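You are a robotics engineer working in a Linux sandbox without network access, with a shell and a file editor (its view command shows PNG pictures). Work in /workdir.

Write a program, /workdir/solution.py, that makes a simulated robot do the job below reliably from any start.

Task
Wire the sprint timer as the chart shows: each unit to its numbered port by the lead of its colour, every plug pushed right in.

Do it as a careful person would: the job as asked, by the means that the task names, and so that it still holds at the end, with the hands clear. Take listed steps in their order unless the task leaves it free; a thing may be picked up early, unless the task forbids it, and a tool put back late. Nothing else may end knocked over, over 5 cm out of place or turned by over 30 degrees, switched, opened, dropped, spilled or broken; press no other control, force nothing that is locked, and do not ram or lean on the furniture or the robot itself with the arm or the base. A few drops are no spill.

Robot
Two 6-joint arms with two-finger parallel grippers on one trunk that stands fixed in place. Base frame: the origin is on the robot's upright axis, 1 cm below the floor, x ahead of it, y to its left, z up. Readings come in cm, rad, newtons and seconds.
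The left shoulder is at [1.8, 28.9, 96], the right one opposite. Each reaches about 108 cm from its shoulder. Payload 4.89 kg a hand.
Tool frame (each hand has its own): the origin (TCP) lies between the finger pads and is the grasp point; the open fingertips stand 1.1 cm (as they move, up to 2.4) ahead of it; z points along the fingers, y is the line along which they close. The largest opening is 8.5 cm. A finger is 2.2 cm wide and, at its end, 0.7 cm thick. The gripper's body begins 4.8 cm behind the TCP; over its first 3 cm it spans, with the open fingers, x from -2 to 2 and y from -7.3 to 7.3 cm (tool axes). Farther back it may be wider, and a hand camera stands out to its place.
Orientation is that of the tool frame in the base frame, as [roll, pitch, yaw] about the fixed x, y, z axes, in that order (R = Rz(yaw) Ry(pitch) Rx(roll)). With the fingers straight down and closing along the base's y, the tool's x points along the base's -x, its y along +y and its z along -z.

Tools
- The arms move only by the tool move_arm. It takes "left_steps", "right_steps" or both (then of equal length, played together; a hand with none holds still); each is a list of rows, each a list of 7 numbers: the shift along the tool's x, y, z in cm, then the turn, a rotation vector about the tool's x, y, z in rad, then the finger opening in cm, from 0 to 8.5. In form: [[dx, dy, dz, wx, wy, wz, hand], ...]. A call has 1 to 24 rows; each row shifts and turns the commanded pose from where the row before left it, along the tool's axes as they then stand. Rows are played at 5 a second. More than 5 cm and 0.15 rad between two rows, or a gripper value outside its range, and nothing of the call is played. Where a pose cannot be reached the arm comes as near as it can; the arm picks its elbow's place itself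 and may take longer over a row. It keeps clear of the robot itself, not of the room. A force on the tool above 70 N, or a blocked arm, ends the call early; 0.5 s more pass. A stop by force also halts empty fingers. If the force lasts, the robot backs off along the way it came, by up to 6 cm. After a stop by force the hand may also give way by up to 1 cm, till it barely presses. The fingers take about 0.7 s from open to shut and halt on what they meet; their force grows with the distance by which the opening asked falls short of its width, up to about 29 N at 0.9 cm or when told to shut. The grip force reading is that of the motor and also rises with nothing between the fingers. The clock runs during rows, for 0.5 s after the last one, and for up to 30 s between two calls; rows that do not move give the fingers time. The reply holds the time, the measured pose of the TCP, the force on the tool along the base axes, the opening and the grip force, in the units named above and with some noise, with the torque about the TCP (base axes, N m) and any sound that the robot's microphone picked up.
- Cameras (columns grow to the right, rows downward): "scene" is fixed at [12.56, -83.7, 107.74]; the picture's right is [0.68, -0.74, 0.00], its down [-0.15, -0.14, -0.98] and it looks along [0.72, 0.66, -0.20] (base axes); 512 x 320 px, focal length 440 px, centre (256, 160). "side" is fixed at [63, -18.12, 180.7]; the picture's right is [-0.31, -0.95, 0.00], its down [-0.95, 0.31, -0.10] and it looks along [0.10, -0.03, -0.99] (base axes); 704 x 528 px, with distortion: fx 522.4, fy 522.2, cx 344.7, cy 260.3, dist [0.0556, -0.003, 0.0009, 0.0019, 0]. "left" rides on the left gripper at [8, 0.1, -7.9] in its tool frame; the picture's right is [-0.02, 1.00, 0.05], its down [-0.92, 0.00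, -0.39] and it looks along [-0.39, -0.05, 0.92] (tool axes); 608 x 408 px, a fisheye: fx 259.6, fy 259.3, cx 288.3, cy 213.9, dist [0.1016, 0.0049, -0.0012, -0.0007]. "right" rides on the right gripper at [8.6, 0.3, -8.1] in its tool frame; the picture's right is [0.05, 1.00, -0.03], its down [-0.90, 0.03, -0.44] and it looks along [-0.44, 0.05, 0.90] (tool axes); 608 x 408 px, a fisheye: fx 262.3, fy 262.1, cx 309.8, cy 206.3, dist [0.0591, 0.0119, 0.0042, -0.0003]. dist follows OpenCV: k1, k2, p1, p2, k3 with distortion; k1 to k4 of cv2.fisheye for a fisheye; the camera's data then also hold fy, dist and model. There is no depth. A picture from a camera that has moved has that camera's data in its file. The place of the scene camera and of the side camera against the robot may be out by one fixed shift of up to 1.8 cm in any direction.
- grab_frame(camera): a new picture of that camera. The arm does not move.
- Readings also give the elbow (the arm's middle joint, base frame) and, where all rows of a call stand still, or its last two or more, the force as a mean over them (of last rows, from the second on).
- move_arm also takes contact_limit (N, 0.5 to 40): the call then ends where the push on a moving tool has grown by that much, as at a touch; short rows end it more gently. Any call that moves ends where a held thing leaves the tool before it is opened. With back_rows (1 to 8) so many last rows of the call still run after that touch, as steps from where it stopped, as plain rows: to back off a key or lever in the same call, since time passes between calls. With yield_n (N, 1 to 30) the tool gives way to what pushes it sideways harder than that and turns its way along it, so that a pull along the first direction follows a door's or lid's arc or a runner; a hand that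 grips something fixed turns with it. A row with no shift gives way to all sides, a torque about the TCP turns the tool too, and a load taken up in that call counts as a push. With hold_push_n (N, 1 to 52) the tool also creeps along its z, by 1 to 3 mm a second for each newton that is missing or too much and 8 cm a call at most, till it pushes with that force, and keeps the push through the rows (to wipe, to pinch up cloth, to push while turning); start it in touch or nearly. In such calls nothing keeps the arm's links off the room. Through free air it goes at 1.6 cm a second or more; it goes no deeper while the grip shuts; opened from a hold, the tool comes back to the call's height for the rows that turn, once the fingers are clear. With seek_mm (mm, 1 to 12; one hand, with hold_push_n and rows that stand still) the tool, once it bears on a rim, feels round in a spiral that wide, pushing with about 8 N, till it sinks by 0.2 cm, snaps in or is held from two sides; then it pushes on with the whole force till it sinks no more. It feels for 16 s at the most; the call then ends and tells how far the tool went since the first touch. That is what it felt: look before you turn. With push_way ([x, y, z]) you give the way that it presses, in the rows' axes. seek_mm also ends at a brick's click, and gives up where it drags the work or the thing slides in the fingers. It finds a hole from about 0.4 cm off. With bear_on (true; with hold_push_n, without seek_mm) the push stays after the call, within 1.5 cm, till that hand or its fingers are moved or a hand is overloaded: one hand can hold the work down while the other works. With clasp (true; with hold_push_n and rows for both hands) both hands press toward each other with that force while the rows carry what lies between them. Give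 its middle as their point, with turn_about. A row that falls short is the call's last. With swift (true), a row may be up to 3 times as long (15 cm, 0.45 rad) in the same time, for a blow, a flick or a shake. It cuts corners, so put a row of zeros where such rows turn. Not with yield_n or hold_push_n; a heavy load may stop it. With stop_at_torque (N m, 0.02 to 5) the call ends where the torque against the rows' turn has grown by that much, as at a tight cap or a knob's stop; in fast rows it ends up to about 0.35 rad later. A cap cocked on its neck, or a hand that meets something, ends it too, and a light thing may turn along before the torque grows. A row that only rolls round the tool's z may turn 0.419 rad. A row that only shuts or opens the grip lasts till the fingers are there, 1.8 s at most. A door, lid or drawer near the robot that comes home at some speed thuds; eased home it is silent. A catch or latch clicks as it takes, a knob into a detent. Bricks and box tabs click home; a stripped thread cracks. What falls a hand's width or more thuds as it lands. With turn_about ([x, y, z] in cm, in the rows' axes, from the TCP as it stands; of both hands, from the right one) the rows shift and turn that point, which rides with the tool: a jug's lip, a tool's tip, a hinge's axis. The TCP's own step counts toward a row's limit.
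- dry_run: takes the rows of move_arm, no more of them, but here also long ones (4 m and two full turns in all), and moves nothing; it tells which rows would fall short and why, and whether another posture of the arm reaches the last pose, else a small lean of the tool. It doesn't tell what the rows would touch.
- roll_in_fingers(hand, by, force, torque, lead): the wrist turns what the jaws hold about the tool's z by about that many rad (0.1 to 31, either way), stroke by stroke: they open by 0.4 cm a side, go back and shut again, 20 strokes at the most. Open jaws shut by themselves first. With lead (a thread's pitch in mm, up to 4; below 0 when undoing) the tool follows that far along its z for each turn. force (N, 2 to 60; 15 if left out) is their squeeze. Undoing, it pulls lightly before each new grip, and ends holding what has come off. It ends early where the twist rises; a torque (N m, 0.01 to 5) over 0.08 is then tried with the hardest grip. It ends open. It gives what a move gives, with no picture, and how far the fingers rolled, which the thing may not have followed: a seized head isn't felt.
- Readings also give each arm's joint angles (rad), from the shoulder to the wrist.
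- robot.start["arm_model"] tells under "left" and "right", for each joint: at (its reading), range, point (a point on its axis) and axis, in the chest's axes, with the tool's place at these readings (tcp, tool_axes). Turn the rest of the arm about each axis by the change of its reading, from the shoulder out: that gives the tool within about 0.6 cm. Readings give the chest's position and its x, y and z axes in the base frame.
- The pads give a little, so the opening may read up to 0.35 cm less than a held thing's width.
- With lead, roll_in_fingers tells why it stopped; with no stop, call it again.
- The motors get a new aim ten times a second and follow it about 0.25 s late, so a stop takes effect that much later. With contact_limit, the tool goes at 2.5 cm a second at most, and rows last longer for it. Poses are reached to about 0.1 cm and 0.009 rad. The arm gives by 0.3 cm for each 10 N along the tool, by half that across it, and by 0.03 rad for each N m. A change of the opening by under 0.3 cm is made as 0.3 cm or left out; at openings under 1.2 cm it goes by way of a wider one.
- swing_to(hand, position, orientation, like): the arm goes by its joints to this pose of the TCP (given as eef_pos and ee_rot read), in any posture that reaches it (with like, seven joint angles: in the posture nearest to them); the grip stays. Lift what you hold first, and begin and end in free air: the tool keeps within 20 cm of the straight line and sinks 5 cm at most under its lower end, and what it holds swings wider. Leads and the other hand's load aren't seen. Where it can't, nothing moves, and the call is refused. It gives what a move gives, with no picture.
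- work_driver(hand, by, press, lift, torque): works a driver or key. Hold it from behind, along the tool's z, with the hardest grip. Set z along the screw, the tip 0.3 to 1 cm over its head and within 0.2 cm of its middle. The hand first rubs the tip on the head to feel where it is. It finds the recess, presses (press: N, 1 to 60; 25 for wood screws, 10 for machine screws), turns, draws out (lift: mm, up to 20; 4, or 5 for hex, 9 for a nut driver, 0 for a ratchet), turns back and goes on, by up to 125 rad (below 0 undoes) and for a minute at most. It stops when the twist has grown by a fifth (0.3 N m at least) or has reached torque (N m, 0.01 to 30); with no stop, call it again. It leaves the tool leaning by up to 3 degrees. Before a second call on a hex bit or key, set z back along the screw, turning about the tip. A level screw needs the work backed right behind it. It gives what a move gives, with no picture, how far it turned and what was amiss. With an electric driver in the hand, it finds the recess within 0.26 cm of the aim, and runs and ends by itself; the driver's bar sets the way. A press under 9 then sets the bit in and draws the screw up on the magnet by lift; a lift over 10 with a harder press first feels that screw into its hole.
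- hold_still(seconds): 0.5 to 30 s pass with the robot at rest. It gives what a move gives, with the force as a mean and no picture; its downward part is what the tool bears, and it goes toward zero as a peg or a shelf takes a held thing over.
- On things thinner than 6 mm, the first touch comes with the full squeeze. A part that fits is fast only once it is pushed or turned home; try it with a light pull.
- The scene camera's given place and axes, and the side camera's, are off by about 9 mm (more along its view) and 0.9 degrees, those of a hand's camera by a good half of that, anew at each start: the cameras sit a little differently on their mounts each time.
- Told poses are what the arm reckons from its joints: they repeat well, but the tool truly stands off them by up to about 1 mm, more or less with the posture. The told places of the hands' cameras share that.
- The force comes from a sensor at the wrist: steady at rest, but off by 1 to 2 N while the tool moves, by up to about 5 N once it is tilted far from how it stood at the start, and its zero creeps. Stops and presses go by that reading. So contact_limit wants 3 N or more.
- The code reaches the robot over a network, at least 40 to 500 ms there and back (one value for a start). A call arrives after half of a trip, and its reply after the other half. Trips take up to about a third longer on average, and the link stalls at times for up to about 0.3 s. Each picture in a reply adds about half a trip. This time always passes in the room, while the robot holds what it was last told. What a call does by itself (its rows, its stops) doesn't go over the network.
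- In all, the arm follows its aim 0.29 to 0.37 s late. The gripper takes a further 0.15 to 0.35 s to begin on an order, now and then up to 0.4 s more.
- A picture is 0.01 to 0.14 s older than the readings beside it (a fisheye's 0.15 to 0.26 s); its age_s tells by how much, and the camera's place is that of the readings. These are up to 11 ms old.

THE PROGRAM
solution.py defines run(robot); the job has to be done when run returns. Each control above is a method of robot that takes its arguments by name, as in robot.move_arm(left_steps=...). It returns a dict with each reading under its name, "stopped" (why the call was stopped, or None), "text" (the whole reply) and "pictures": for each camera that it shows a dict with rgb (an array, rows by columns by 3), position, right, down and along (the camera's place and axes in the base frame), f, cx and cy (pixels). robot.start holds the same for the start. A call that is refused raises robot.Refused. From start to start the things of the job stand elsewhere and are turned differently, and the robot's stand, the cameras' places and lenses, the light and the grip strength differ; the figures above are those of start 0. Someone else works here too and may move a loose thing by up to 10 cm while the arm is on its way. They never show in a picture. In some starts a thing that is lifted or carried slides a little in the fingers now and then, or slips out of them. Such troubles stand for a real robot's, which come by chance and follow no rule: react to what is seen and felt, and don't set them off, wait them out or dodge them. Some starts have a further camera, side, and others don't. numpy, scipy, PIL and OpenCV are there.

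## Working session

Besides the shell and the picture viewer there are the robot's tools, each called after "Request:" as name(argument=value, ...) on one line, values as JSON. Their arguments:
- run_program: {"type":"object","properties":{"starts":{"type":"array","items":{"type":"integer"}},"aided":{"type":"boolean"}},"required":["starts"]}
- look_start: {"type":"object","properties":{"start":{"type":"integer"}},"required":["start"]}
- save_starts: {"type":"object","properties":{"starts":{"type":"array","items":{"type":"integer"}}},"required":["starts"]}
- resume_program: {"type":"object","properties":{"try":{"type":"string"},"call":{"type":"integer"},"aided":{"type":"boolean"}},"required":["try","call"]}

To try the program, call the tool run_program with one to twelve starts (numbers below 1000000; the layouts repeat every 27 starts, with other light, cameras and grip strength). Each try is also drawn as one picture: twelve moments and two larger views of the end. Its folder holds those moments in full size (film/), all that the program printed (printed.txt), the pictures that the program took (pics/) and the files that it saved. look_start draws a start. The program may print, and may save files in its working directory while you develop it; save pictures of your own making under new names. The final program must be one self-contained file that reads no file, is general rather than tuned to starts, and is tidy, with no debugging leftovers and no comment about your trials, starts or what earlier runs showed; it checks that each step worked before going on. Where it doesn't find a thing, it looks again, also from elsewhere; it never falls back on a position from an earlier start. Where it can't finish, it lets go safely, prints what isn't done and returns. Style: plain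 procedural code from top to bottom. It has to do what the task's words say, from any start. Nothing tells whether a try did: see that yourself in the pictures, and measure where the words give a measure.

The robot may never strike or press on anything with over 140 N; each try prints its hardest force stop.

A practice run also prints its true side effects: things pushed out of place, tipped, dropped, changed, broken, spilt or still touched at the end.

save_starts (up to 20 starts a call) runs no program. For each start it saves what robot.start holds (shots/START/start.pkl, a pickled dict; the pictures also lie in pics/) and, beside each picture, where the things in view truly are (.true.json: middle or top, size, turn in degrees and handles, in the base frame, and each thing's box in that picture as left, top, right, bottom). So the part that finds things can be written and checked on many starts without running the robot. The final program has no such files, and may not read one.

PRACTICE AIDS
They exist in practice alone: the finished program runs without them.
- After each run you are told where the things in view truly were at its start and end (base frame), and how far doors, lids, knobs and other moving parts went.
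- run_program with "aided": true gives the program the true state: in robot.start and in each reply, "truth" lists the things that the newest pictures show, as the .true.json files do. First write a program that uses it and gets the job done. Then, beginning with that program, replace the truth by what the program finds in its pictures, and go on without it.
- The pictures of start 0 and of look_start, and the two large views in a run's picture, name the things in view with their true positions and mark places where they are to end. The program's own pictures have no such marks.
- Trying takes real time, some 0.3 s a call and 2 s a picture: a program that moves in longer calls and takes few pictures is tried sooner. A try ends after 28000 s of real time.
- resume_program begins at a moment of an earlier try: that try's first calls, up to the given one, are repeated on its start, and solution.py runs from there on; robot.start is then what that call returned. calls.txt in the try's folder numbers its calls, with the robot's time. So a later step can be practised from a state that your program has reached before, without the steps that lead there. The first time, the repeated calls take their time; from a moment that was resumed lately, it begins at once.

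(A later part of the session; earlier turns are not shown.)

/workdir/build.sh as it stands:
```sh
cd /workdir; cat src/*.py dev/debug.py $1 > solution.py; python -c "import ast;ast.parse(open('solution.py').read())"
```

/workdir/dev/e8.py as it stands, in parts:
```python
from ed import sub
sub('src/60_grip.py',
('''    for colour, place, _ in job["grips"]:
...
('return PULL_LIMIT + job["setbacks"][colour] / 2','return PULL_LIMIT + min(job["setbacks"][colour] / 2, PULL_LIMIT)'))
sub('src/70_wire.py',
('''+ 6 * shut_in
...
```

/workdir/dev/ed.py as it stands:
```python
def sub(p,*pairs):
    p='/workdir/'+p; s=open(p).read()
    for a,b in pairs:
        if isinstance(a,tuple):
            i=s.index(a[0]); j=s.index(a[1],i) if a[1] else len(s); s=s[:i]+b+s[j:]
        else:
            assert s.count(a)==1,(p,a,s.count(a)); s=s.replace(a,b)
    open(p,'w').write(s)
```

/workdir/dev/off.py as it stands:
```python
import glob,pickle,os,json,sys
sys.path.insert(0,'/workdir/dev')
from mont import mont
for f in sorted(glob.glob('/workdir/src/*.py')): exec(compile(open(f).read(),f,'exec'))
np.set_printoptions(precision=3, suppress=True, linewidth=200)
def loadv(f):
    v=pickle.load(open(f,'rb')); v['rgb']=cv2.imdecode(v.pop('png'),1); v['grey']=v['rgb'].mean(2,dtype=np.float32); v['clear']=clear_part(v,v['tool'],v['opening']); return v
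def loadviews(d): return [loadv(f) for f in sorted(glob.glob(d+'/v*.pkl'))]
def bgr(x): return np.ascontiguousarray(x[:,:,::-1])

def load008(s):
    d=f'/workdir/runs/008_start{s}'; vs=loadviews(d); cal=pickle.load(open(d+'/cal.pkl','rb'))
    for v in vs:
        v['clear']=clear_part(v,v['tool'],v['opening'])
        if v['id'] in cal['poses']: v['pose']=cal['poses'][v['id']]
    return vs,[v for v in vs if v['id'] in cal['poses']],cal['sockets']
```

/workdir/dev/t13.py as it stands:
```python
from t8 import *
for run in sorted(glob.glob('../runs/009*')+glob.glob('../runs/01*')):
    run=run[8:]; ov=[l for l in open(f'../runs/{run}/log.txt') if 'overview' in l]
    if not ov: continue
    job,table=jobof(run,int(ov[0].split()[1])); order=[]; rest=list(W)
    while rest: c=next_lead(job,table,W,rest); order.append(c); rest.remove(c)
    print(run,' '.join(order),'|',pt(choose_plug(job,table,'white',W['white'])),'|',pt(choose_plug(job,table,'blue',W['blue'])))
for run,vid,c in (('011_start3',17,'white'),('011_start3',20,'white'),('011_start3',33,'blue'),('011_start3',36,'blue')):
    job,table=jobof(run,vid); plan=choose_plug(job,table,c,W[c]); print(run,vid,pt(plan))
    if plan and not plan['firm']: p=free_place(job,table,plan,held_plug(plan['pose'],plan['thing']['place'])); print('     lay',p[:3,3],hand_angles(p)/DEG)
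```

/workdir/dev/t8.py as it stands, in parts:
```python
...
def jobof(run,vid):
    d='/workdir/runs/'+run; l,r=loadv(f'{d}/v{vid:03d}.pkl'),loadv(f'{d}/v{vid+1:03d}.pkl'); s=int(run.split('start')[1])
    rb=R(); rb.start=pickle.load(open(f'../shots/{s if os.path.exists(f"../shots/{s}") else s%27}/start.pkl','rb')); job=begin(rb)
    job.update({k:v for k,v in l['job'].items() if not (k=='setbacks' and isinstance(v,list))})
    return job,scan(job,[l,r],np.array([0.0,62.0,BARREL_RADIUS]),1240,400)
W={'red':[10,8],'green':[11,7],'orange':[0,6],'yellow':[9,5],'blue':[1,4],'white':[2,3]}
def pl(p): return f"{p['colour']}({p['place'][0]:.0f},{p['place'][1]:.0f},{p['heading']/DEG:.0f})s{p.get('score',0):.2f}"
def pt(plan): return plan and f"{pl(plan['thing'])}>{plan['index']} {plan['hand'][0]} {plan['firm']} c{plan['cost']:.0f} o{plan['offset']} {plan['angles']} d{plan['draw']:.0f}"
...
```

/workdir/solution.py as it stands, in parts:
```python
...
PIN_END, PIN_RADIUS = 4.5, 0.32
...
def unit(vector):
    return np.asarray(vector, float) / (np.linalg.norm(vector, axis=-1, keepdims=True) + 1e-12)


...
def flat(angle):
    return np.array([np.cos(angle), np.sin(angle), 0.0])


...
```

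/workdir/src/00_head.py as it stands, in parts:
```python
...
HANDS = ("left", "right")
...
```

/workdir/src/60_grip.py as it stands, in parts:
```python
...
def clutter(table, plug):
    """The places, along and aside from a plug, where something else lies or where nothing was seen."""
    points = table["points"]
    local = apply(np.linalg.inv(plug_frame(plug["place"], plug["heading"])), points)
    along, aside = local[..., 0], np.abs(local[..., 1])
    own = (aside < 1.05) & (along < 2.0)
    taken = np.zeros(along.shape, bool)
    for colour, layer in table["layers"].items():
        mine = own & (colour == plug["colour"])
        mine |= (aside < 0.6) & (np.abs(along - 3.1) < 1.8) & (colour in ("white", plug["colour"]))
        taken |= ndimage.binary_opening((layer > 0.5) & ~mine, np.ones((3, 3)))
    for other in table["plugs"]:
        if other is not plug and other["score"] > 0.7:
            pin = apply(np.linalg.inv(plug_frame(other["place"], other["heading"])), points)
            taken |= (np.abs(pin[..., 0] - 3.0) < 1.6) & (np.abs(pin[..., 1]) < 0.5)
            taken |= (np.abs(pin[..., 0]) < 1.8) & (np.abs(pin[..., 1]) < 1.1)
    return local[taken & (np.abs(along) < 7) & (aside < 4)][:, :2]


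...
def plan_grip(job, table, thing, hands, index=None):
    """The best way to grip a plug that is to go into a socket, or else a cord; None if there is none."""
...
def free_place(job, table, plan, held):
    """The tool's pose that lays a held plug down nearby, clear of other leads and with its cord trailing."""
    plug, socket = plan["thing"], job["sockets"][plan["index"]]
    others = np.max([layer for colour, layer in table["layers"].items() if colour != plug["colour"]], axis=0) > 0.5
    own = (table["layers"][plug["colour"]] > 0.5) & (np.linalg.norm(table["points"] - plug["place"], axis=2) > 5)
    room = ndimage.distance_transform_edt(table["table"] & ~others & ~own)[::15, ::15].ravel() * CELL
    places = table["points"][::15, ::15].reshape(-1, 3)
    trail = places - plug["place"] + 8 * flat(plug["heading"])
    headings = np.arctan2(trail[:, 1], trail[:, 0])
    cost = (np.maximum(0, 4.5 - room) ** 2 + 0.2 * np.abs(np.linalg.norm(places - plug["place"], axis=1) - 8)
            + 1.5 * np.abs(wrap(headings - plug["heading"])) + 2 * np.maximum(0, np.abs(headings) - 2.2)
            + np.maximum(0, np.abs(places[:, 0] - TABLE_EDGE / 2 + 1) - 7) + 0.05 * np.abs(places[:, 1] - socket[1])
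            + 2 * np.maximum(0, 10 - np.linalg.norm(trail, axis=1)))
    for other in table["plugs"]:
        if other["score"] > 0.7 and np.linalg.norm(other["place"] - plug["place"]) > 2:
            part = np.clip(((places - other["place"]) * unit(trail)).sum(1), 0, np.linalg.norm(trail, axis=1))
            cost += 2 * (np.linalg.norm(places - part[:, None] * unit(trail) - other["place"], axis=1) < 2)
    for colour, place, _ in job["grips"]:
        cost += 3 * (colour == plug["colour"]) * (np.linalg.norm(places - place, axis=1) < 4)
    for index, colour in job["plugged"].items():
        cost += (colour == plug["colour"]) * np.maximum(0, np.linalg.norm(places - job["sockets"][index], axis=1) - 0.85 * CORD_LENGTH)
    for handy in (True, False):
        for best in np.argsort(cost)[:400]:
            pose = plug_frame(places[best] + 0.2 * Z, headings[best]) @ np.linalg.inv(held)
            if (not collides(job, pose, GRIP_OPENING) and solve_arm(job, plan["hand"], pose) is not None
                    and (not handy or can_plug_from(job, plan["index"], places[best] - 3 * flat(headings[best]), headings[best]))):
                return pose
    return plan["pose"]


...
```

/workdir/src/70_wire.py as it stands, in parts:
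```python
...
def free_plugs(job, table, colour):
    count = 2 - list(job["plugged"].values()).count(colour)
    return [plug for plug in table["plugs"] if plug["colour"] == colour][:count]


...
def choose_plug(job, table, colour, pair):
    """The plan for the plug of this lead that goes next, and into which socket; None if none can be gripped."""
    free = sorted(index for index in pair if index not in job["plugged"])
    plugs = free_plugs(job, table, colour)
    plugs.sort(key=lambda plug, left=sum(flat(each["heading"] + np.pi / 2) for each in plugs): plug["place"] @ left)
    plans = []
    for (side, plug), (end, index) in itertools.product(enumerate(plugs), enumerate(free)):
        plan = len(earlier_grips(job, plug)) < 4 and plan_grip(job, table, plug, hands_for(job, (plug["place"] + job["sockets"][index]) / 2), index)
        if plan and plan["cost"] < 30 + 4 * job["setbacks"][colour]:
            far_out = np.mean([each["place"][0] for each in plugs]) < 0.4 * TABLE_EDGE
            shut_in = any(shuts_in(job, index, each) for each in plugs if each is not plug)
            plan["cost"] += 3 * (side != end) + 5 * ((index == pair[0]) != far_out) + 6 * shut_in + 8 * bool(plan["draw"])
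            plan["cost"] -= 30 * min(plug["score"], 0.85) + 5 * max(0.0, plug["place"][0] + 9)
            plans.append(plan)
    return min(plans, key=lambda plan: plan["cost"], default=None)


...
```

```bash
cd /workdir/dev && cat > t14.py <<'E'
from t8 import *
run,vid,c=sys.argv[1],int(sys.argv[2]),sys.argv[3]
job,table=jobof(run,vid); print(' '.join(pl(p) for p in table['plugs'] if p['colour']==c))
for p in free_plugs(job,table,c):
    for i in W[c]:
        if i not in job['plugged']: print('  ',pt(plan_grip(job,table,p,HANDS,i)))
print(pt(choose_plug(job,table,c,W[c])))
E
python t14.py 011_start3 36 blue; python t14.py 011_start3 20 white
```

```text
blue(-11,2,-123)s1.01 blue(-8,7,-93)s0.95
   blue(-11,2,-123)s1.01>1 r True c0 o-0.3 (0, 12, 0) d-0
   blue(-11,2,-123)s1.01>4 l True c0 o-0.3 (0, 12, 0) d-0
   blue(-8,7,-93)s0.95>1 r True c0 o-0.3 (0, 12, 0) d-4
   blue(-8,7,-93)s0.95>4 l True c0 o-0.3 (0, 12, 0) d-4
blue(-8,7,-93)s0.95>4 r True c-24 o-0.3 (0, 12, 0) d-4
white(-10,-4,93)s0.91 white(-10,2,117)s0.90 white(-30,-12,90)s0.56
   white(-10,-4,93)s0.91>2 l False c14 o-3.0 (0, 0, 0) d-4
   white(-10,-4,93)s0.91>3 l False c14 o-3.0 (0, 0, 0) d-4
   white(-10,2,117)s0.90>2 l False c12 o2.9 (0, 0, 0) d5
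   white(-10,2,117)s0.90>3 l False c12 o2.9 (0, 0, 0) d5
white(-10,-4,93)s0.91>3 r False c-4 o-3.0 (0, 0, 0) d-4
```

```bash
cd /workdir/dev && cat > e9.py <<'E'
from ed import sub
sub('src/60_grip.py',
(('''    for other in table["plugs"]:
        if other["score"] > 0.7 and np.linalg''','''    for colour, place, _ in job["grips"]:
        cost +='''),'''    for other, along in itertools.product(table["plugs"], (0.0, 3.0)):
        if other["score"] > 0.7 and np.linalg.norm(other["place"] - plug["place"]) > 2:
            apart = places - other["place"] - along * flat(other["heading"])
            behind = np.clip((apart * unit(trail)).sum(1), -PIN_END, np.linalg.norm(trail, axis=1))
            cost += 2 * (np.linalg.norm(apart - behind[:, None] * unit(trail), axis=1) < 2)
'''))
sub('src/70_wire.py',('5 * max(0.0, plug["place"][0] + 9)','8 * max(0.0, plug["place"][0] + 7.5)'))
E
python e9.py; python t13.py | tail -8; cd ..; sh build.sh; python -c "import ast;ast.parse(open('solution.py').read())"
```

```text
011_start5 blue yellow red green orange white | white(-4,-14,114)s1.01>3 r False c-38 o0.1 (0, -15, -15) d-0 | blue(-4,16,-81)s1.04>4 l True c-48 o-0.3 (14, 12, 15) d-0
011_start3 17 white(-5,-6,102)s1.02>3 r False c-29 o-0.3 (0, 0, -15) d-0
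     lay [-10.387   3.222   3.008] [112.13  -0.     0.  ]
011_start3 20 white(-10,-4,93)s0.91>3 r False c-4 o-3.0 (0, 0, 0) d-4
     lay [-15.586  -7.281   2.82 ] [143.593  -0.      0.   ]
011_start3 33 blue(-4,10,-105)s1.03>4 r False c-44 o2.9 (0, 0, 15) d-0
     lay [-11.678  -5.15    3.008] [-113.966   -0.       0.   ]
011_start3 36 blue(-11,2,-123)s1.01>4 r True c-22 o-0.3 (0, 12, 0) d-0
```

Request:
run_program(starts=[6,7,8,10,11,12,13,14])

```text
start 6: the program ran to its end; ended at 1056 s after 521 calls; force stops 0; side effects: none; picture: runs/012_start6/film.png
truly, at the start (base frame, cm): green lead middle [60.2, -6.6, 74.1]; green plug middle [57.0, 10.9, 74.5], turned 5.0 degrees; green plug middle [60.3, 10.3, 74.5], turned 1.0 degrees; red lead middle [57.0, 52.6, 74.1]; red plug middle [58.6, 35.2, 74.5], turned -168.0 degrees; red plug middle [62.6, 36.1, 74.5], turned -168.0 degrees; yellow lead middle [48.1, 48.5, 74.1]; yellow plug middle [49.5, 31.2, 74.5], turned -169.0 degrees; yellow plug middle [53.4, 32.0, 74.5], turned -169.0 degrees; white lead middle [79.2, 8.0, 74.1]; white plug middle [72.8, 23.2, 74.5], turned 32.0 degrees; white plug middle [76.2, 25.4, 74.5], turned 32.0 degrees; blue lead middle [65.1, 52.4, 74.1]; blue plug middle [67.8, 35.2, 74.5], turned -165.0 degrees; blue plug middle [71.7, 36.2, 74.5], turned -165.0 degrees; orange lead middle [64.2, 0.4, 74.1]
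truly, at the end (base frame, cm): green lead middle [59.9, 44.8, 75.5]; green plug middle [69.6, 65.3, 77.8], turned -75.0 degrees; green plug middle [77.3, 35.3, 77.8], turned -75.0 degrees; red lead middle [59.5, 46.1, 75.3]; red plug middle [71.9, 56.1, 77.8], turned -75.0 degrees; red plug middle [76.2, 39.6, 77.8], turned -76.0 degrees; yellow lead middle [60.9, 33.0, 75.6]; yellow plug middle [79.5, 26.8, 77.8], turned -75.0 degrees; yellow plug middle [74.3, 46.9, 77.8], turned -76.0 degrees; white lead middle [71.5, 4.7, 75.2]; white plug middle [83.5, 11.0, 77.8], turned -76.0 degrees; white plug middle [81.5, 18.3, 77.8], turned -76.0 degrees; blue lead middle [71.1, 18.0, 76.3]; blue plug middle [80.5, 22.6, 77.8], turned -76.0 degrees; blue plug middle [85.7, 1.8, 77.8], turned -75.0 degrees; orange lead middle [69.3, 11.8, 75.6]
All plugs are home.

start 7: the program ran to its end; ended at 2024 s after 900 calls; force stops 4, the hardest at 95 N; side effects: none; picture: runs/012_start7/film.png
truly, at the start (base frame, cm): green lead middle [47.2, -42.5, 74.7]; green plug middle [50.2, -25.3, 75.2], turned -17.0 degrees; green plug middle [54.1, -26.5, 75.2], turned -17.0 degrees; red lead middle [66.9, 17.7, 74.8]; red plug middle [62.3, 1.2, 75.2], turned 171.0 degrees; red plug middle [65.8, 0.1, 75.2], turned 171.0 degrees; yellow lead middle [63.9, 6.2, 74.8]; yellow plug middle [52.6, -7.0, 75.2], turned 147.0 degrees; yellow plug middle [56.0, -9.5, 75.2], turned 146.0 degrees; white lead middle [67.8, -44.8, 74.7]; white plug middle [67.0, -28.6, 75.2], turned 15.0 degrees; white plug middle [71.0, -27.5, 75.2], turned 15.0 degrees; blue lead middle [74.7, 18.7, 74.8]; blue plug middle [71.7, 2.0, 75.2], turned 160.0 degrees; blue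 plug middle [74.0, 1.4, 75.2], turned 175.0 degrees; orange lead middle [62.8, -29.5, 74.7]
truly, at the end (base frame, cm): green lead middle [69.7, 3.7, 76.4]; green plug middle [84.1, 23.7, 78.5], turned -100.0 degrees; green plug middle [78.9, -6.7, 78.5], turned -100.0 degrees; red lead middle [65.4, 5.1, 76.0]; red plug middle [79.5, -2.4, 78.5], turned -100.0 degrees; red plug middle [82.6, 14.3, 78.5], turned -100.0 degrees; yellow lead middle [66.5, -2.2, 76.2]; yellow plug middle [80.9, 5.0, 78.5], turned -100.0 degrees; yellow plug middle [77.3, -15.4, 78.5], turned -100.0 degrees; white lead middle [58.9, -25.1, 75.8]; white plug middle [74.6, -31.5, 78.5], turned -100.0 degrees; white plug middle [75.8, -24.1, 78.5], turned -100.0 degrees; blue lead middle [67.4, -20.4, 77.5]; blue plug middle [72.8, -40.8, 78.5], turned -100.0 degrees; blue plug middle [76.5, -19.7, 78.5], turned -101.0 degrees; orange lead middle [63.5, -24.6, 76.8]
All plugs are home.

start 8: the program ran to its end; ended at 937 s after 475 calls; force stops 0; side effects: none; picture: runs/012_start8/film.png
truly, at the start (base frame, cm): green lead middle [50.4, -36.2, 73.4]; green plug middle [53.5, -19.0, 73.8], turned -17.0 degrees; green plug middle [57.4, -20.2, 73.8], turned -17.0 degrees; red lead middle [67.4, 17.8, 73.4]; red plug middle [64.0, 0.7, 73.8], turned 176.0 degrees; red plug middle [68.0, 0.4, 73.8], turned 176.0 degrees; yellow lead middle [60.9, 16.2, 73.4]; yellow plug middle [55.5, -0.3, 73.8], turned 169.0 degrees; yellow plug middle [59.4, -1.1, 73.8], turned 169.0 degrees; white lead middle [66.7, -47.1, 73.4]; white plug middle [68.1, -29.7, 73.8], turned -11.0 degrees; white plug middle [72.1, -30.5, 73.8], turned -11.0 degrees; blue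 lead middle [78.5, 1.1, 73.4]; blue plug middle [70.3, -12.7, 73.8], turned 134.0 degrees; blue plug middle [73.0, -15.5, 73.8], turned 134.0 degrees; orange lead middle [61.9, -39.4, 73.4]
truly, at the end (base frame, cm): green lead middle [67.3, 7.0, 74.9]; green plug middle [84.4, 20.6, 77.1], turned -97.0 degrees; green plug middle [80.2, -10.0, 77.1], turned -98.0 degrees; red lead middle [65.9, 0.8, 74.7]; red plug middle [80.9, -5.7, 77.1], turned -98.0 degrees; red plug middle [83.1, 11.2, 77.1], turned -97.0 degrees; yellow lead middle [66.6, -4.5, 75.0]; yellow plug middle [81.9, 1.8, 77.1], turned -97.0 degrees; yellow plug middle [79.1, -18.8, 77.1], turned -97.0 degrees; white lead middle [68.3, -39.3, 74.4]; white plug middle [77.1, -34.9, 77.1], turned -97.0 degrees; white plug middle [78.0, -27.5, 77.1], turned -97.0 degrees; blue lead middle [61.3, -33.2, 74.3]; blue plug middle [75.8, -44.3, 77.1], turned -98.0 degrees; blue plug middle [78.6, -23.1, 77.1], turned -97.0 degrees; orange lead middle [63.2, -32.5, 74.7]
All plugs are home.

start 10: the program ran to its end; ended at 1184 s after 578 calls; force stops 0; side effects: none; picture: runs/012_start10/film.png
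truly, at the start (base frame, cm): green lead middle [59.0, -1.7, 74.8]; green plug middle [51.2, 13.9, 75.2], turned 20.0 degrees; green plug middle [55.1, 15.2, 75.2], turned 20.0 degrees; red lead middle [54.5, 45.2, 74.8]; red plug middle [56.1, 27.8, 75.2], turned -168.0 degrees; red plug middle [60.0, 28.7, 75.2], turned -168.0 degrees; yellow lead middle [45.2, 55.5, 74.8]; yellow plug middle [46.1, 38.0, 75.2], turned -170.0 degrees; yellow plug middle [50.1, 38.7, 75.2], turned -170.0 degrees; white lead middle [74.9, -1.5, 74.8]; white plug middle [68.1, 13.9, 75.2], turned 29.0 degrees; white plug middle [71.7, 15.9, 75.2], turned 29.0 degrees; blue lead middle [64.0, 45.2, 74.8]; blue plug middle [64.5, 27.8, 75.2], turned -172.0 degrees; blue plug middle [68.4, 28.3, 75.2], turned -172.0 degrees; orange lead middle [68.8, -5.8, 74.8]
truly, at the end (base frame, cm): green lead middle [60.0, 44.0, 76.6]; green plug middle [65.5, 62.3, 78.5], turned -75.0 degrees; green plug middle [73.1, 32.4, 78.5], turned -76.0 degrees; red lead middle [55.9, 42.4, 75.7]; red plug middle [72.0, 36.7, 78.5], turned -76.0 degrees; red plug middle [67.9, 53.1, 78.5], turned -76.0 degrees; yellow lead middle [60.5, 34.7, 76.6]; yellow plug middle [75.3, 23.9, 78.5], turned -76.0 degrees; yellow plug middle [70.2, 43.9, 78.5], turned -76.0 degrees; white lead middle [71.8, 0.6, 75.7]; white plug middle [79.2, 8.1, 78.5], turned -76.0 degrees; white plug middle [77.5, 15.3, 78.5], turned -76.0 degrees; blue lead middle [69.3, 1.0, 76.8]; blue plug middle [76.3, 19.6, 78.5], turned -75.0 degrees; blue plug middle [81.6, -1.1, 78.5], turned -76.0 degrees; orange lead middle [65.6, 5.4, 75.8]
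All plugs are home.

start 11: the program ran to its end; ended at 1143 s after 585 calls; force stops 0; side effects: none; picture: runs/012_start11/film.png
truly, at the start (base frame, cm): green lead middle [69.3, -30.3, 74.2]; green plug middle [65.5, -13.3, 74.7], turned 6.0 degrees; green plug middle [69.6, -12.9, 74.7], turned 6.0 degrees; red lead middle [65.1, 37.1, 74.2]; red plug middle [67.5, 19.9, 74.7], turned -166.0 degrees; red plug middle [71.4, 20.9, 74.7], turned -165.0 degrees; yellow lead middle [63.5, 23.8, 74.3]; yellow plug middle [60.3, 8.2, 74.7], turned -176.0 degrees; yellow plug middle [63.5, 5.2, 74.7], turned 173.0 degrees; white lead middle [82.5, -29.7, 74.2]; white plug middle [79.0, -12.6, 74.7], turned 5.0 degrees; white plug middle [83.0, -12.3, 74.7], turned 5.0 degrees; blue lead middle [75.4, 21.8, 74.2]; blue plug middle [76.5, 4.4, 74.7], turned -170.0 degrees; blue plug middle [80.4, 5.1, 74.7], turned -170.0 degrees; orange lead middle [70.6, -21.5, 74.2]
truly, at the end (base frame, cm): green lead middle [71.1, 26.2, 75.9]; green plug middle [84.7, 11.0, 77.9], turned -88.0 degrees; green plug middle [83.6, 41.9, 77.9], turned -88.0 degrees; red lead middle [70.6, 21.3, 75.4]; red plug middle [84.5, 15.4, 77.9], turned -88.0 degrees; red plug middle [83.9, 32.4, 77.9], turned -88.0 degrees; yellow lead middle [68.9, 15.0, 75.4]; yellow plug middle [85.0, 2.2, 77.9], turned -88.0 degrees; yellow plug middle [84.1, 22.9, 78.0], turned -88.0 degrees; white lead middle [77.6, -18.7, 75.5]; white plug middle [85.3, -6.6, 78.0], turned -88.0 degrees; white plug middle [85.6, -14.1, 78.0], turned -88.0 degrees; blue lead middle [76.5, -18.9, 76.2]; blue plug middle [86.0, -23.6, 77.9], turned -88.0 degrees; blue plug middle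 [85.2, -2.2, 77.9], turned -88.0 degrees; orange lead middle [76.4, -14.8, 76.7]
All plugs are home.

start 12: the program ran to its end; ended at 1196 s after 555 calls; force stops 0; side effects: none; picture: runs/012_start12/film.png
truly, at the start (base frame, cm): green lead middle [55.9, -25.8, 74.2]; green plug middle [55.4, -8.3, 74.5], turned -6.0 degrees; green plug middle [59.3, -8.7, 74.6], turned -5.0 degrees; red lead middle [64.8, 27.2, 74.1]; red plug middle [63.4, 9.8, 74.5], turned -178.0 degrees; red plug middle [67.4, 9.9, 74.5], turned -178.0 degrees; yellow lead middle [53.0, 28.6, 74.1]; yellow plug middle [55.0, 11.3, 74.5], turned -167.0 degrees; yellow plug middle [58.9, 12.2, 74.5], turned -167.0 degrees; white lead middle [76.3, -17.4, 74.1]; white plug middle [73.2, -0.3, 74.5], turned 3.0 degrees; white plug middle [77.2, 0.0, 74.5], turned 3.0 degrees; blue lead middle [75.4, 28.9, 74.1]; blue plug middle [72.2, 13.0, 74.5], turned 156.0 degrees; blue plug middle [75.8, 11.4, 74.5], turned 156.0 degrees; orange lead middle [60.2, -17.5, 74.1]
truly, at the end (base frame, cm): green lead middle [67.3, 25.6, 75.6]; green plug middle [79.7, 39.0, 77.8], turned -89.0 degrees; green plug middle [80.4, 8.1, 77.8], turned -89.0 degrees; red lead middle [67.7, 24.4, 75.3]; red plug middle [80.4, 12.5, 77.9], turned -88.0 degrees; red plug middle [79.8, 29.5, 77.8], turned -88.0 degrees; yellow lead middle [64.8, 12.4, 75.3]; yellow plug middle [80.7, -0.7, 77.8], turned -89.0 degrees; yellow plug middle [80.2, 20.0, 77.8], turned -89.0 degrees; white lead middle [66.4, -18.6, 76.1]; white plug middle [81.1, -17.0, 77.8], turned -89.0 degrees; white plug middle [80.9, -9.5, 77.8], turned -88.0 degrees; blue lead middle [65.2, -18.2, 75.1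]; blue plug middle [81.3, -26.5, 77.8], turned -89.0 degrees; blue plug middle [80.7, -5.1, 77.8], turned -88.0 degrees; orange lead middle [65.7, -16.9, 75.4]
All plugs are home.

start 13: the program ran to its end; ended at 1384 s after 606 calls; force stops 0; side effects: none; picture: runs/012_start13/film.png
truly, at the start (base frame, cm): green lead middle [60.3, -30.8, 73.8]; green plug middle [57.5, -13.6, 74.3], turned 3.0 degrees; green plug middle [61.5, -13.4, 74.3], turned 3.0 degrees; red lead middle [69.0, 21.6, 73.8]; red plug middle [68.2, 4.2, 74.3], turned -176.0 degrees; red plug middle [72.2, 4.4, 74.3], turned -176.0 degrees; yellow lead middle [61.7, 25.5, 73.8]; yellow plug middle [58.0, 8.4, 74.3], turned 174.0 degrees; yellow plug middle [61.9, 8.0, 74.3], turned 174.0 degrees; white lead middle [78.1, -23.7, 73.8]; white plug middle [77.9, -6.3, 74.3], turned -6.0 degrees; white plug middle [82.0, -6.7, 74.3], turned -6.0 degrees; blue lead middle [80.4, 22.3, 73.8]; blue plug middle [78.2, 5.6, 74.3], turned 167.0 degrees; blue plug middle [82.0, 4.7, 74.3], turned 167.0 degrees; orange lead middle [65.8, -22.4, 73.8]
truly, at the end (base frame, cm): green lead middle [72.4, 15.3, 75.2]; green plug middle [87.1, 33.2, 77.6], turned -93.0 degrees; green plug middle [85.2, 2.3, 77.6], turned -93.0 degrees; red lead middle [71.5, 15.9, 74.9]; red plug middle [86.5, 23.7, 77.6], turned -93.0 degrees; red plug middle [85.5, 6.8, 77.5], turned -93.0 degrees; yellow lead middle [69.6, 7.1, 74.8]; yellow plug middle [84.7, -6.4, 77.5], turned -93.0 degrees; yellow plug middle [85.9, 14.3, 77.5], turned -94.0 degrees; white lead middle [73.1, -26.9, 74.7]; white plug middle [83.7, -22.7, 77.6], turned -93.0 degrees; white plug middle [84.1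, -15.2, 77.5], turned -93.0 degrees; blue lead middle [73.0, -13.6, 75.5]; blue plug middle [83.0, -32.2, 77.5], turned -93.0 degrees; blue plug middle [84.3, -10.8, 77.6], turned -94.0 degrees; orange lead middle [70.7, -21.0, 75.2]
All plugs are home.

start 14: the program ran to its end; ended at 1199 s after 574 calls; force stops 0; side effects: none; picture: runs/012_start14/film.png
truly, at the start (base frame, cm): green lead middle [61.1, -23.0, 74.4]; green plug middle [58.0, -5.1, 74.8], turned 8.0 degrees; green plug middle [62.2, -6.5, 74.8], turned 5.0 degrees; red lead middle [71.8, 23.2, 74.6]; red plug middle [66.6, 6.9, 74.8], turned 161.0 degrees; red plug middle [70.3, 5.5, 74.8], turned 172.0 degrees; yellow lead middle [69.5, 25.6, 74.4]; yellow plug middle [58.4, 12.0, 74.8], turned 148.0 degrees; yellow plug middle [62.0, 10.0, 74.8], turned 148.0 degrees; white lead middle [67.7, -26.9, 74.4]; white plug middle [75.1, -10.7, 74.8], turned -24.0 degrees; white plug middle [78.3, -13.7, 74.8], turned -31.0 degrees; blue lead middle [82.0, 27.2, 74.4]; blue plug middle [78.1, 10.2, 74.8], turned 174.0 degrees; blue plug middle [82.0, 9.8, 74.8], turned 174.0 degrees; orange lead middle [68.4, -35.2, 74.5]
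truly, at the end (base frame, cm): green lead middle [70.9, 17.5, 76.0]; green plug middle [85.6, 35.3, 78.1], turned -93.0 degrees; green plug middle [83.8, 4.4, 78.1], turned -93.0 degrees; red lead middle [70.2, 15.6, 75.8]; red plug middle [85.1, 25.8, 78.1], turned -93.0 degrees; red plug middle [84.0, 8.8, 78.1], turned -93.0 degrees; yellow lead middle [68.7, 9.6, 75.6]; yellow plug middle [83.5, -4.3, 78.1], turned -93.0 degrees; yellow plug middle [84.5, 16.3, 78.1], turned -93.0 degrees; white lead middle [71.4, -8.4, 75.9]; white plug middle [82.6, -20.6, 78.1], turned -93.0 degrees; white plug middle [83.0, -13.1, 78.1], turned -93.0 degrees; blue lead middle [72.9, -11.4, 76.5]; blue plug middle [83.2, -8.7, 78.1], turned -93.0 degrees; blue plug middle [82.1, -30.1, 78.1], turned -93.0 degrees; orange lead middle [67.2, -19.4, 75.6]
All plugs are home.
```

```bash
cd /workdir/dev; cp -r ../src ../old/src012; python lg.py 012 | cut -c1-330
```

```text
== 012_start10
v18 blue(-6,5,-96)s1.01>4 l FIRM c2 o-0.3 (0,12,15) EARLY w1.40 LAY (-9,-0,-106)
v21 green(-26,-7,96)s1.03>11 l shift c12 o2.9 (0,0,0) w0.64 LAY (-24,6,86)
  ok v24:green(-24,3,87)>11 v29:green(-15,-4,-57)>7 v34:white(-6,-10,105)>3 v39:white(-10,-9,96)>2 v44:blue(-10,5,-78)>4 
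v49 blue(-7,-7,-108)s0.89>1 l FIRM c6 o0.1 (14,12,15) NO:take w0.00
v52 blue(-7,-8,-108)s0.85>1 l FIRM c12 o0.1 (-14,12,15) d-4 NO:take w1.40 FIT 0.00,-0.10,-1,s0.70 FIT -0.10,0.00,0,s0.66 SNAP-15
  ok v57:red(-14,7,-93)>10 v62:red(-18,8,-90)>8 
v67 orange(-14,-11,96)s0.97>0 l shift c13 o4.3 (0,0,0) d5 w0.64 LAY (-15,2,96)
  ok v70:orange(-15,-2,96)>0 v75:orange(-18,-11,81)>6 
v80 yellow(-19,20,-60)s0.68>9 l shift c12 o2.9 (0,0,0) d5 NO:take w0.00
v83 yellow(-18,22,-51)s0.98>9 l shift c27 o-0.7 (0,0,0) d-4 NO:take w0.00
v86 yellow(-18,22,-51)s0.99>9 l shift c29 o-0.7 (0,0,0) d-4 NO:take w0.00
v89 yellow(-18,22,-48)s0.99>9 l shift c35 o-3.0 (0,0,0) d-4 NO:take w0.00
  ok v92:yellow(-20,19,-90)>9 
v97 yellow(-16,19,-63)s1.00>5 l shift c15 o4.3 (0,0,0) d5 w0.60 LAY (-12,7,-68)
v100 yellow(-13,11,-69)s1.04>5 l FIRM c0 o-0.3 (0,12,0) w1.40 FIT 0.08,-0.02,-4,s0.83 SNAP-19 
END [] {'red': 0, 'orange': 1, 'yellow': 5, 'green': 1, 'blue': 2, 'white': 0} 1180.7 cpu 63
== 012_start11
  ok v18:blue(-5,2,-84)>4 
v23 blue(-10,-0,-69)s0.93>1 r FIRM c0 o-0.3 (0,12,0) d-4 w1.40 NO:see_held LAY (-22,-6,-125) NO:lay_down
v26 blue(-15,-12,-57)s1.05>1 r shift c14 o0.1 (0,0,0) d-4 w1.40 LAY (-26,-16,-119)
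  ok v29:blue(-26,-16,-111)>1 v34:red(-12,18,-69)>10 
v39 red(-18,17,-78)s1.01>8 l shift c12 o2.9 (0,0,0) w0.64 LAY (-12,7,-69)
  ok v42:red(-13,9,-69)>8 v47:yellow(-22,2,-99)>9 v52:yellow(-25,4,-105)>5 v57:orange(-13,-8,96)>0 v62:orange(-18,-7,102)>6 v67:green(-16,-18,96)>11 
v76 green(-13,20,-102)s0.56>7 l shift c16 o0.1 (0,0,0) d-4
v83 green none CORD green(-18,-1,80) l shift c13 o0.0 (0,0,0) CORD green(-18,2,80) l shift c13 o0.0 (0,0,0) w0.24
v86 green(-10,39,-96)s0.94>7 l shift c12 o2.9 (0,0,0) w0.60 LAY (-11,28,-94)
  ok v89:green(-11,31,-93)>7 
v94 white(-3,-18,93)s0.99>3 r shift c15 o-0.3 (0,-15,-22) w1.40 LAY (-12,-16,134)
  ok v97:white(-7,-17,81)>3 
v102 white(-19,-7,114)s0.96>2 r FIRM c0 o-0.3 (0,12,0) w1.40 FIT -0.02,-0.07,2,s0.86 SNAP-20 
END [] {'red': 1, 'orange': 0, 'yellow': 0, 'green': 3, 'blue': 2, 'white': 1} 1139.0 cpu 68
== 012_start12
v18 blue(-5,11,-117)s1.04>4 l shift c12 o0.1 (0,0,15) EARLY w1.39 LAY (-9,5,-121)
  ok v21:green(-26,-10,81)>11 v26:green(-22,-8,-54)>7 
v31 white(-4,-2,90)s1.02>3 r shift c12 o-0.3 (0,0,-15) w1.39 LAY (-24,-1,155)
  ok v34:white(-8,-1,54)>2 v39:white(-23,-5,105)>3 
v44 blue(-9,5,-120)s0.99>4 l shift c12 o2.9 (0,0,0) w0.60 LAY (-11,-8,-108)
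  ok v47:blue(-11,-5,-114)>4 
v52 blue(-12,1,-102)s1.04>1 r shift c14 o-3.0 (0,0,0) d-4 w0.72 LAY (-12,-7,-94)
  ok v55:blue(-12,-10,-102)>1 
v60 yellow(-22,12,-78)s1.03>9 l shift c13 o3.6 (0,0,0) w0.65 LAY (-20,2,-80)
  ok v63:yellow(-21,5,-78)>9 v68:yellow(-25,10,-54)>5 
v73 orange(-16,-2,84)s1.02>0 r shift c14 o-3.0 (0,0,0) d-4 w0.67 LAY (-12,2,67)
  ok v76:orange(-11,5,63)>0 v81:orange(-16,-11,33)>6 
v86 red(-15,10,-99)s1.01>10 l shift c14 o-3.0 (0,0,0) w0.72 LAY (-11,8,-76)
  ok v89:red(-11,5,-78)>10 
v94 red(-18,9,-78)s1.03>8 l FIRM c0 o-0.3 (0,12,0) d-4 w1.39 FIT 0.00,-0.02,0,s0.89 SNAP-15 
END [] {'red': 1, 'orange': 1, 'yellow': 1, 'green': 0, 'blue': 3, 'white': 1} 1192.4 cpu 61
== 012_start13
v18 white(-3,-3,87)s1.02>3 r shift c14 o-0.3 (0,0,-22) w1.35 LAY (-12,-1,129)
  ok v21:white(-12,-1,123)>3 v26:white(-7,-2,87)>2 
v31 blue(-4,10,-99)s1.01>4 r shift c14 o-0.3 (0,0,22) NO:take w1.35 LAY (-10,-7,-108)
  ok v34:blue(-11,-7,-111)>4 
v39 blue(-10,0,-78)s0.97>1 r shift c14 o-3.0 (0,0,0) w0.73 LAY (-13,-7,-95)
  ok v42:blue(-14,-10,-99)>1 v47:yellow(-24,12,-93)>9 v52:yellow(-28,12,-93)>5 
v57 orange(-19,-2,78)s1.01>0 r shift c18 o-3.0 (0,0,0) d-4 w0.73 LAY (-12,3,57)
  ok v60:orange(-12,2,72)>0 
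v65 orange(-20,-6,66)s1.03>6 r shift c19 o4.3 (0,0,0) d5 w0.63 LAY (-9,-13,1)
  ok v68:orange(-13,-12,9)>6 
v73 green(-28,-12,93)s1.00>11 l shift c12 o2.9 (0,0,0) d5 w0.63 LAY (-23,3,80)
v76 green(-24,0,75)s0.99>11 l FIRM c0 o-0.3 (0,12,0) w1.35 FIT 0.00,-0.20,-3,s0.85 NO:enter NO:enter(seek2.17) SNAP-3
v81 green(-17,-8,-48)s0.95>7 r shift c12 o0.1 (0,0,0) d-4 w1.39 LAY (-10,-9,-28)
  ok v84:green(-11,-9,-39)>7 
v89 red(-14,9,-81)s0.97>10 l shift c14 o-3.0 (0,0,0) d-4 w0.73 LAY (-21,3,-113)
v92 red(-16,9,-63)s0.97>10 l shift c12 o2.9 (0,0,0) d5 w0.59 LAY (-8,11,-22)
  ok v95:red(-11,12,-21)>10 
v100 red(-20,5,-105)s1.00>8 l shift c12 o2.9 (0,0,0) d5 w0.63 LAY (-23,-5,-107)
v103 red(-23,-2,-108)s1.00>8 l FIRM c0 o-0.3 (0,12,0) w1.35 FIT -0.02,-0.03,1,s0.91 SNAP-17 
END [] {'red': 3, 'orange': 2, 'yellow': 0, 'green': 2, 'blue': 2, 'white': 1} 1379.9 cpu 63
== 012_start14
  ok v18:orange(-14,-15,96)>0 
v23 orange(-18,-20,99)s1.04>6 r shift c20 o4.3 (0,0,0) w0.64 LAY (-16,-7,90)
  ok v26:orange(-17,-12,87)>6 
v31 white(-5,-12,72)s0.99>3 r FIRM c2 o-0.3 (0,12,-15) NO:take w1.41 FIT -0.04,-0.03,1,s0.76 SNAP-12
  ok v36:white(-7,-7,54)>2 
v41 blue(-3,13,-93)s1.02>4 l shift c15 o-0.3 (0,0,27) w1.25 LAY (-10,14,-142) NO:lay_down(lost)
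v44 blue(-6,12,-90)s0.96>4 l shift c13 o2.9 (0,0,15) d5 w0.64 LAY (-11,1,-105)
v47 blue(-7,17,72)s0.69>4 l FIRM c0 o-0.3 (0,12,-8) d-4 w0.13
v50 blue(-10,4,-99)s0.94>4 r shift c12 o2.9 (0,0,0) d5 w0.64 LAY (-9,-10,-89)
  ok v53:blue(-9,-7,-87)>4 
v58 blue(-19,-12,-96)s1.06>1 r shift c20 o-3.0 (0,0,0) d-4 NO:take w0.70 LAY (-12,-21,-68)
  ok v61:red(-18,9,-105)>10 v66:red(-14,8,-96)>8 v71:yellow(-22,12,-120)>9 v76:yellow(-26,13,-120)>5 v81:green(-26,-5,102)>11 
v86 green(-18,-1,159)s0.80>7 r shift c15 o2.9 (0,0,0) d5 w0.64 LAY (-27,5,152)
v89 green(-24,4,153)s0.96>7 r shift c12 o2.9 (0,0,0) w0.61 LAY (-13,14,74)
v92 green(-14,10,84)s1.04>7 l FIRM c0 o-0.3 (0,12,0) w1.41 FIT 0.02,0.05,-4,s0.92 NO:enter NO:enter(seek0.91) SNAP-16
v97 blue(-12,-18,-78)s1.05>1 r FIRM c0 o-0.3 (0,12,0) w1.41 FIT 0.00,-0.00,-2,s0.76 SNAP-16 
END [] {'red': 0, 'orange': 1, 'yellow': 0, 'green': 2, 'blue': 5, 'white': 0} 1196.0 cpu 64
== 012_start6
v18 white(-4,-3,108)s1.02>3 l shift c13 o2.9 (0,0,-15) EARLY NO:take w0.62 LAY (-15,-15,-161)
  ok v21:orange(-14,-7,66)>0 v26:orange(-18,-6,75)>6 
v31 blue(-6,10,-90)s1.03>4 l FIRM c2 o-0.3 (0,12,15) EARLY w1.40 LAY (-15,4,-122)
  ok v34:green(-26,-12,78)>11 v39:green(-17,-12,-45)>7 
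v44 white(-6,-13,-69)s0.98>3 l FIRM c1 o-0.7 (0,20,8) w1.40 FIT 0.04,-0.02,-1,s0.64 FIT 0.02,0.00,0,s0.64 SNAP-9
  ok v49:white(-7,-4,78)>2 v54:red(-18,12,-93)>10 
v59 red(-14,13,-90)s0.85>8 l shift c18 o-3.0 (0,0,0) d-4 w0.27 LAY (-19,9,-109)
  ok v62:red(-20,6,-108)>8 
v67 blue(-10,10,-69)s0.96>4 l shift c16 o0.1 (0,0,0) d-4 w1.36 LAY (-10,0,-82)
  ok v70:blue(-11,0,-84)>4 
v75 blue(-18,-7,-105)s1.02>1 l shift c13 o4.3 (0,0,0) d5 w0.62 LAY (-11,-17,-75)
  ok v78:blue(-12,-13,-81)>1 v83:yellow(-25,11,-84)>9 
v88 yellow(-28,11,-93)s1.02>5 l FIRM c0 o-0.3 (0,12,0) w1.40 FIT 0.02,-0.02,-0,s0.91 SNAP-18 
END [] {'red': 1, 'orange': 0, 'yellow': 0, 'green': 0, 'blue': 3, 'white': 1} 1053.0 cpu 56
== 012_start7
v18 green(-26,-17,84)s1.03>11 l shift c12 o2.9 (0,0,0) w0.63 LAY (-24,-6,81)
  ok v21:green(-24,-9,81)>11 v26:green(-17,-12,-72)>7 
v31 orange(-4,-2,75)s1.05>6 r FIRM c4 o-0.7 (-8,12,-15) w1.32 FIT 0.02,-0.03,-0,s0.65 FIT 0.00,0.00,0,s0.65 NO:enter NO:enter(seek3.03)(lost)
v36 orange(-2,3,0)s1.03>0 r FIRM c1 o-0.3 (0,12,8) w1.49 NO:see_held LAY (-9,-6,-84) NO:lay_down
v39 orange(-2,3,0)s1.03>0 r FIRM c7 o-0.3 (0,12,8) w1.45 NO:see_held LAY (-9,-6,-84) NO:lay_down
v42 orange(-2,3,0)s1.03>0 r FIRM c13 o-0.3 (0,12,8) w1.49 NO:see_held LAY (-9,-6,-84) NO:lay_down
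v45 orange(-2,3,0)s1.03>0 r FIRM c19 o-0.3 (0,12,8) w1.45 NO:see_held LAY (-9,-6,-84) NO:lay_down
v48 white(-4,-15,114)s0.95>3 r shift c12 o0.1 (0,0,-15) w1.39 LAY (-9,-8,119)
  ok v51:white(-9,-9,117)>3 
v56 white(-9,-12,96)s0.72>2 r shift c12 o2.9 (0,0,0) w0.63 LAY (-12,8,98)
  ok v59:white(-12,5,84)>2 
v64 blue(-7,15,-87)s1.01>4 r shift c13 o2.9 (0,0,8) d5 w0.63 LAY (-27,13,-151)
  ok v67:blue(-9,14,-63)>1 
v72 blue(-21,18,69)s1.06>4 r shift c28 o2.9 (0,0,0) d5 NO:take w0.00
v75 blue(-21,16,66)s1.07>4 r shift c19 o-0.7 (0,0,0) d-4 w1.39 LAY (-11,18,35)
v78 blue(-14,16,12)s0.99>4 r shift c12 o2.9 (0,0,0) d5 w0.63 LAY (-8,19,19)
v81 blue(-14,16,12)s0.98>4 r FIRM c4 o0.1 (0,12,0) w1.35 FIT 0.02,1.05,-23,s0.92 w1.39 SNAP-15 
v88 red(-15,13,-84)s1.03>10 l shift c12 o2.9 (0,0,0) w0.63 LAY (-9,5,-67)
  ok v91:red(-11,8,-72)>10 
v96 red(-19,12,-90)s0.81>8 r shift c25 o-0.7 (0,0,0) d-4 w1.39 LAY (-24,7,-109) NO:lay_down NO:travel
v99 red(-23,8,-99)s1.04>8 r FIRM c0 o0.1 (0,12,0) NO:travel NO:travel NO:travel w0.00 NO:travel
v102 red(-23,8,-102)s0.97>8 r shift c12 o2.9 (0,0,0) d5 w0.59 LAY (-24,-5,-99)
  ok v105:red(-24,-2,-96)>8 
v110 yellow(-20,2,-96)s0.80>9 r shift c21 o4.3 (0,0,0) d5 NO:take w0.00
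v113 yellow(-18,1,-96)s0.98>9 r shift c28 o4.3 (0,0,0) d5 w0.59 LAY (-27,-3,-131)
  ok v116:yellow(-20,1,-81)>9 v121:yellow(-24,3,-126)>5 
v126 orange(-7,2,-141)s0.94>6 r FIRM c4 o-0.7 (8,12,15) d-4 NO:take w0.00
v129 orange(-7,2,-138)s0.92>6 r FIRM c9 o-0.3 (8,12,8) d-4 w1.39 NO:see_held LAY (-20,1,-162) NO:lay_down NO:set_down
v132 orange(-8,3,78)s0.97>6 r shift c22 o3.6 (0,0,-8) d5 w0.63 LAY (-27,10,137)
v135 orange(-23,9,150)s1.02>6 r FIRM c0 o-0.3 (0,12,0) w1.35 FIT 0.06,0.08,-4,s0.88 NO:enter NO:enter(seek1.45) g-0.93s0.8 w1.39 SNAP-21 
v142 orange(-4,5,-12)s0.92>0 r shift c27 o-3.0 (0,0,0) d-4 NO:take w0.73 LAY (-17,-1,-120) NO:lay_down thud
v149 orange none CORD orange(-30,4,15) r shift c18 o0.0 (0,0,0) CORD orange(-27,6,25) r shift c12 o0.0 (0,0,0) d-4 w0.23
v152 orange(-20,6,3)s0.94>0 r FIRM c0 o-0.3 (0,12,0) d-4 w1.39 FIT 0.00,-0.02,-1,s0.88 SNAP-18 
END [] {'red': 4, 'orange': 10, 'yellow': 2, 'green': 1, 'blue': 4, 'white': 2} 2020.6 cpu 118
== 012_start8
  ok v18:green(-26,-7,81)>11 v23:green(-19,-1,-42)>7 v28:blue(-7,1,-129)>4 v33:blue(-11,-2,-120)>1 v38:red(-14,16,-87)>10 
v43 red(-18,16,-87)s0.89>8 r shift c14 o-3.0 (0,0,0) d-4 w0.67 LAY (-17,11,-82)
  ok v46:red(-16,8,-84)>8 
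v51 yellow(-22,13,-87)s0.84>9 l shift c12 o2.9 (0,0,0) w0.64 LAY (-24,2,-95)
  ok v54:yellow(-18,10,-45)>9 v59:yellow(-24,5,-99)>5 v64:orange(-14,-7,90)>0 v69:orange(-17,-12,90)>6 
v74 white(-6,-16,87)s1.00>3 r FIRM c2 o-0.3 (0,12,-15) NO:take w1.39 FIT -0.02,-0.07,1,s0.98 SNAP-20
v79 white(-11,-14,60)s0.97>2 r FIRM c1 o-0.7 (0,12,0) w1.39 FIT 0.00,-0.08,2,s0.73 SNAP-20 
END [] {'red': 1, 'orange': 0, 'yellow': 1, 'green': 0, 'blue': 0, 'white': 0} 933.6 cpu 45
```

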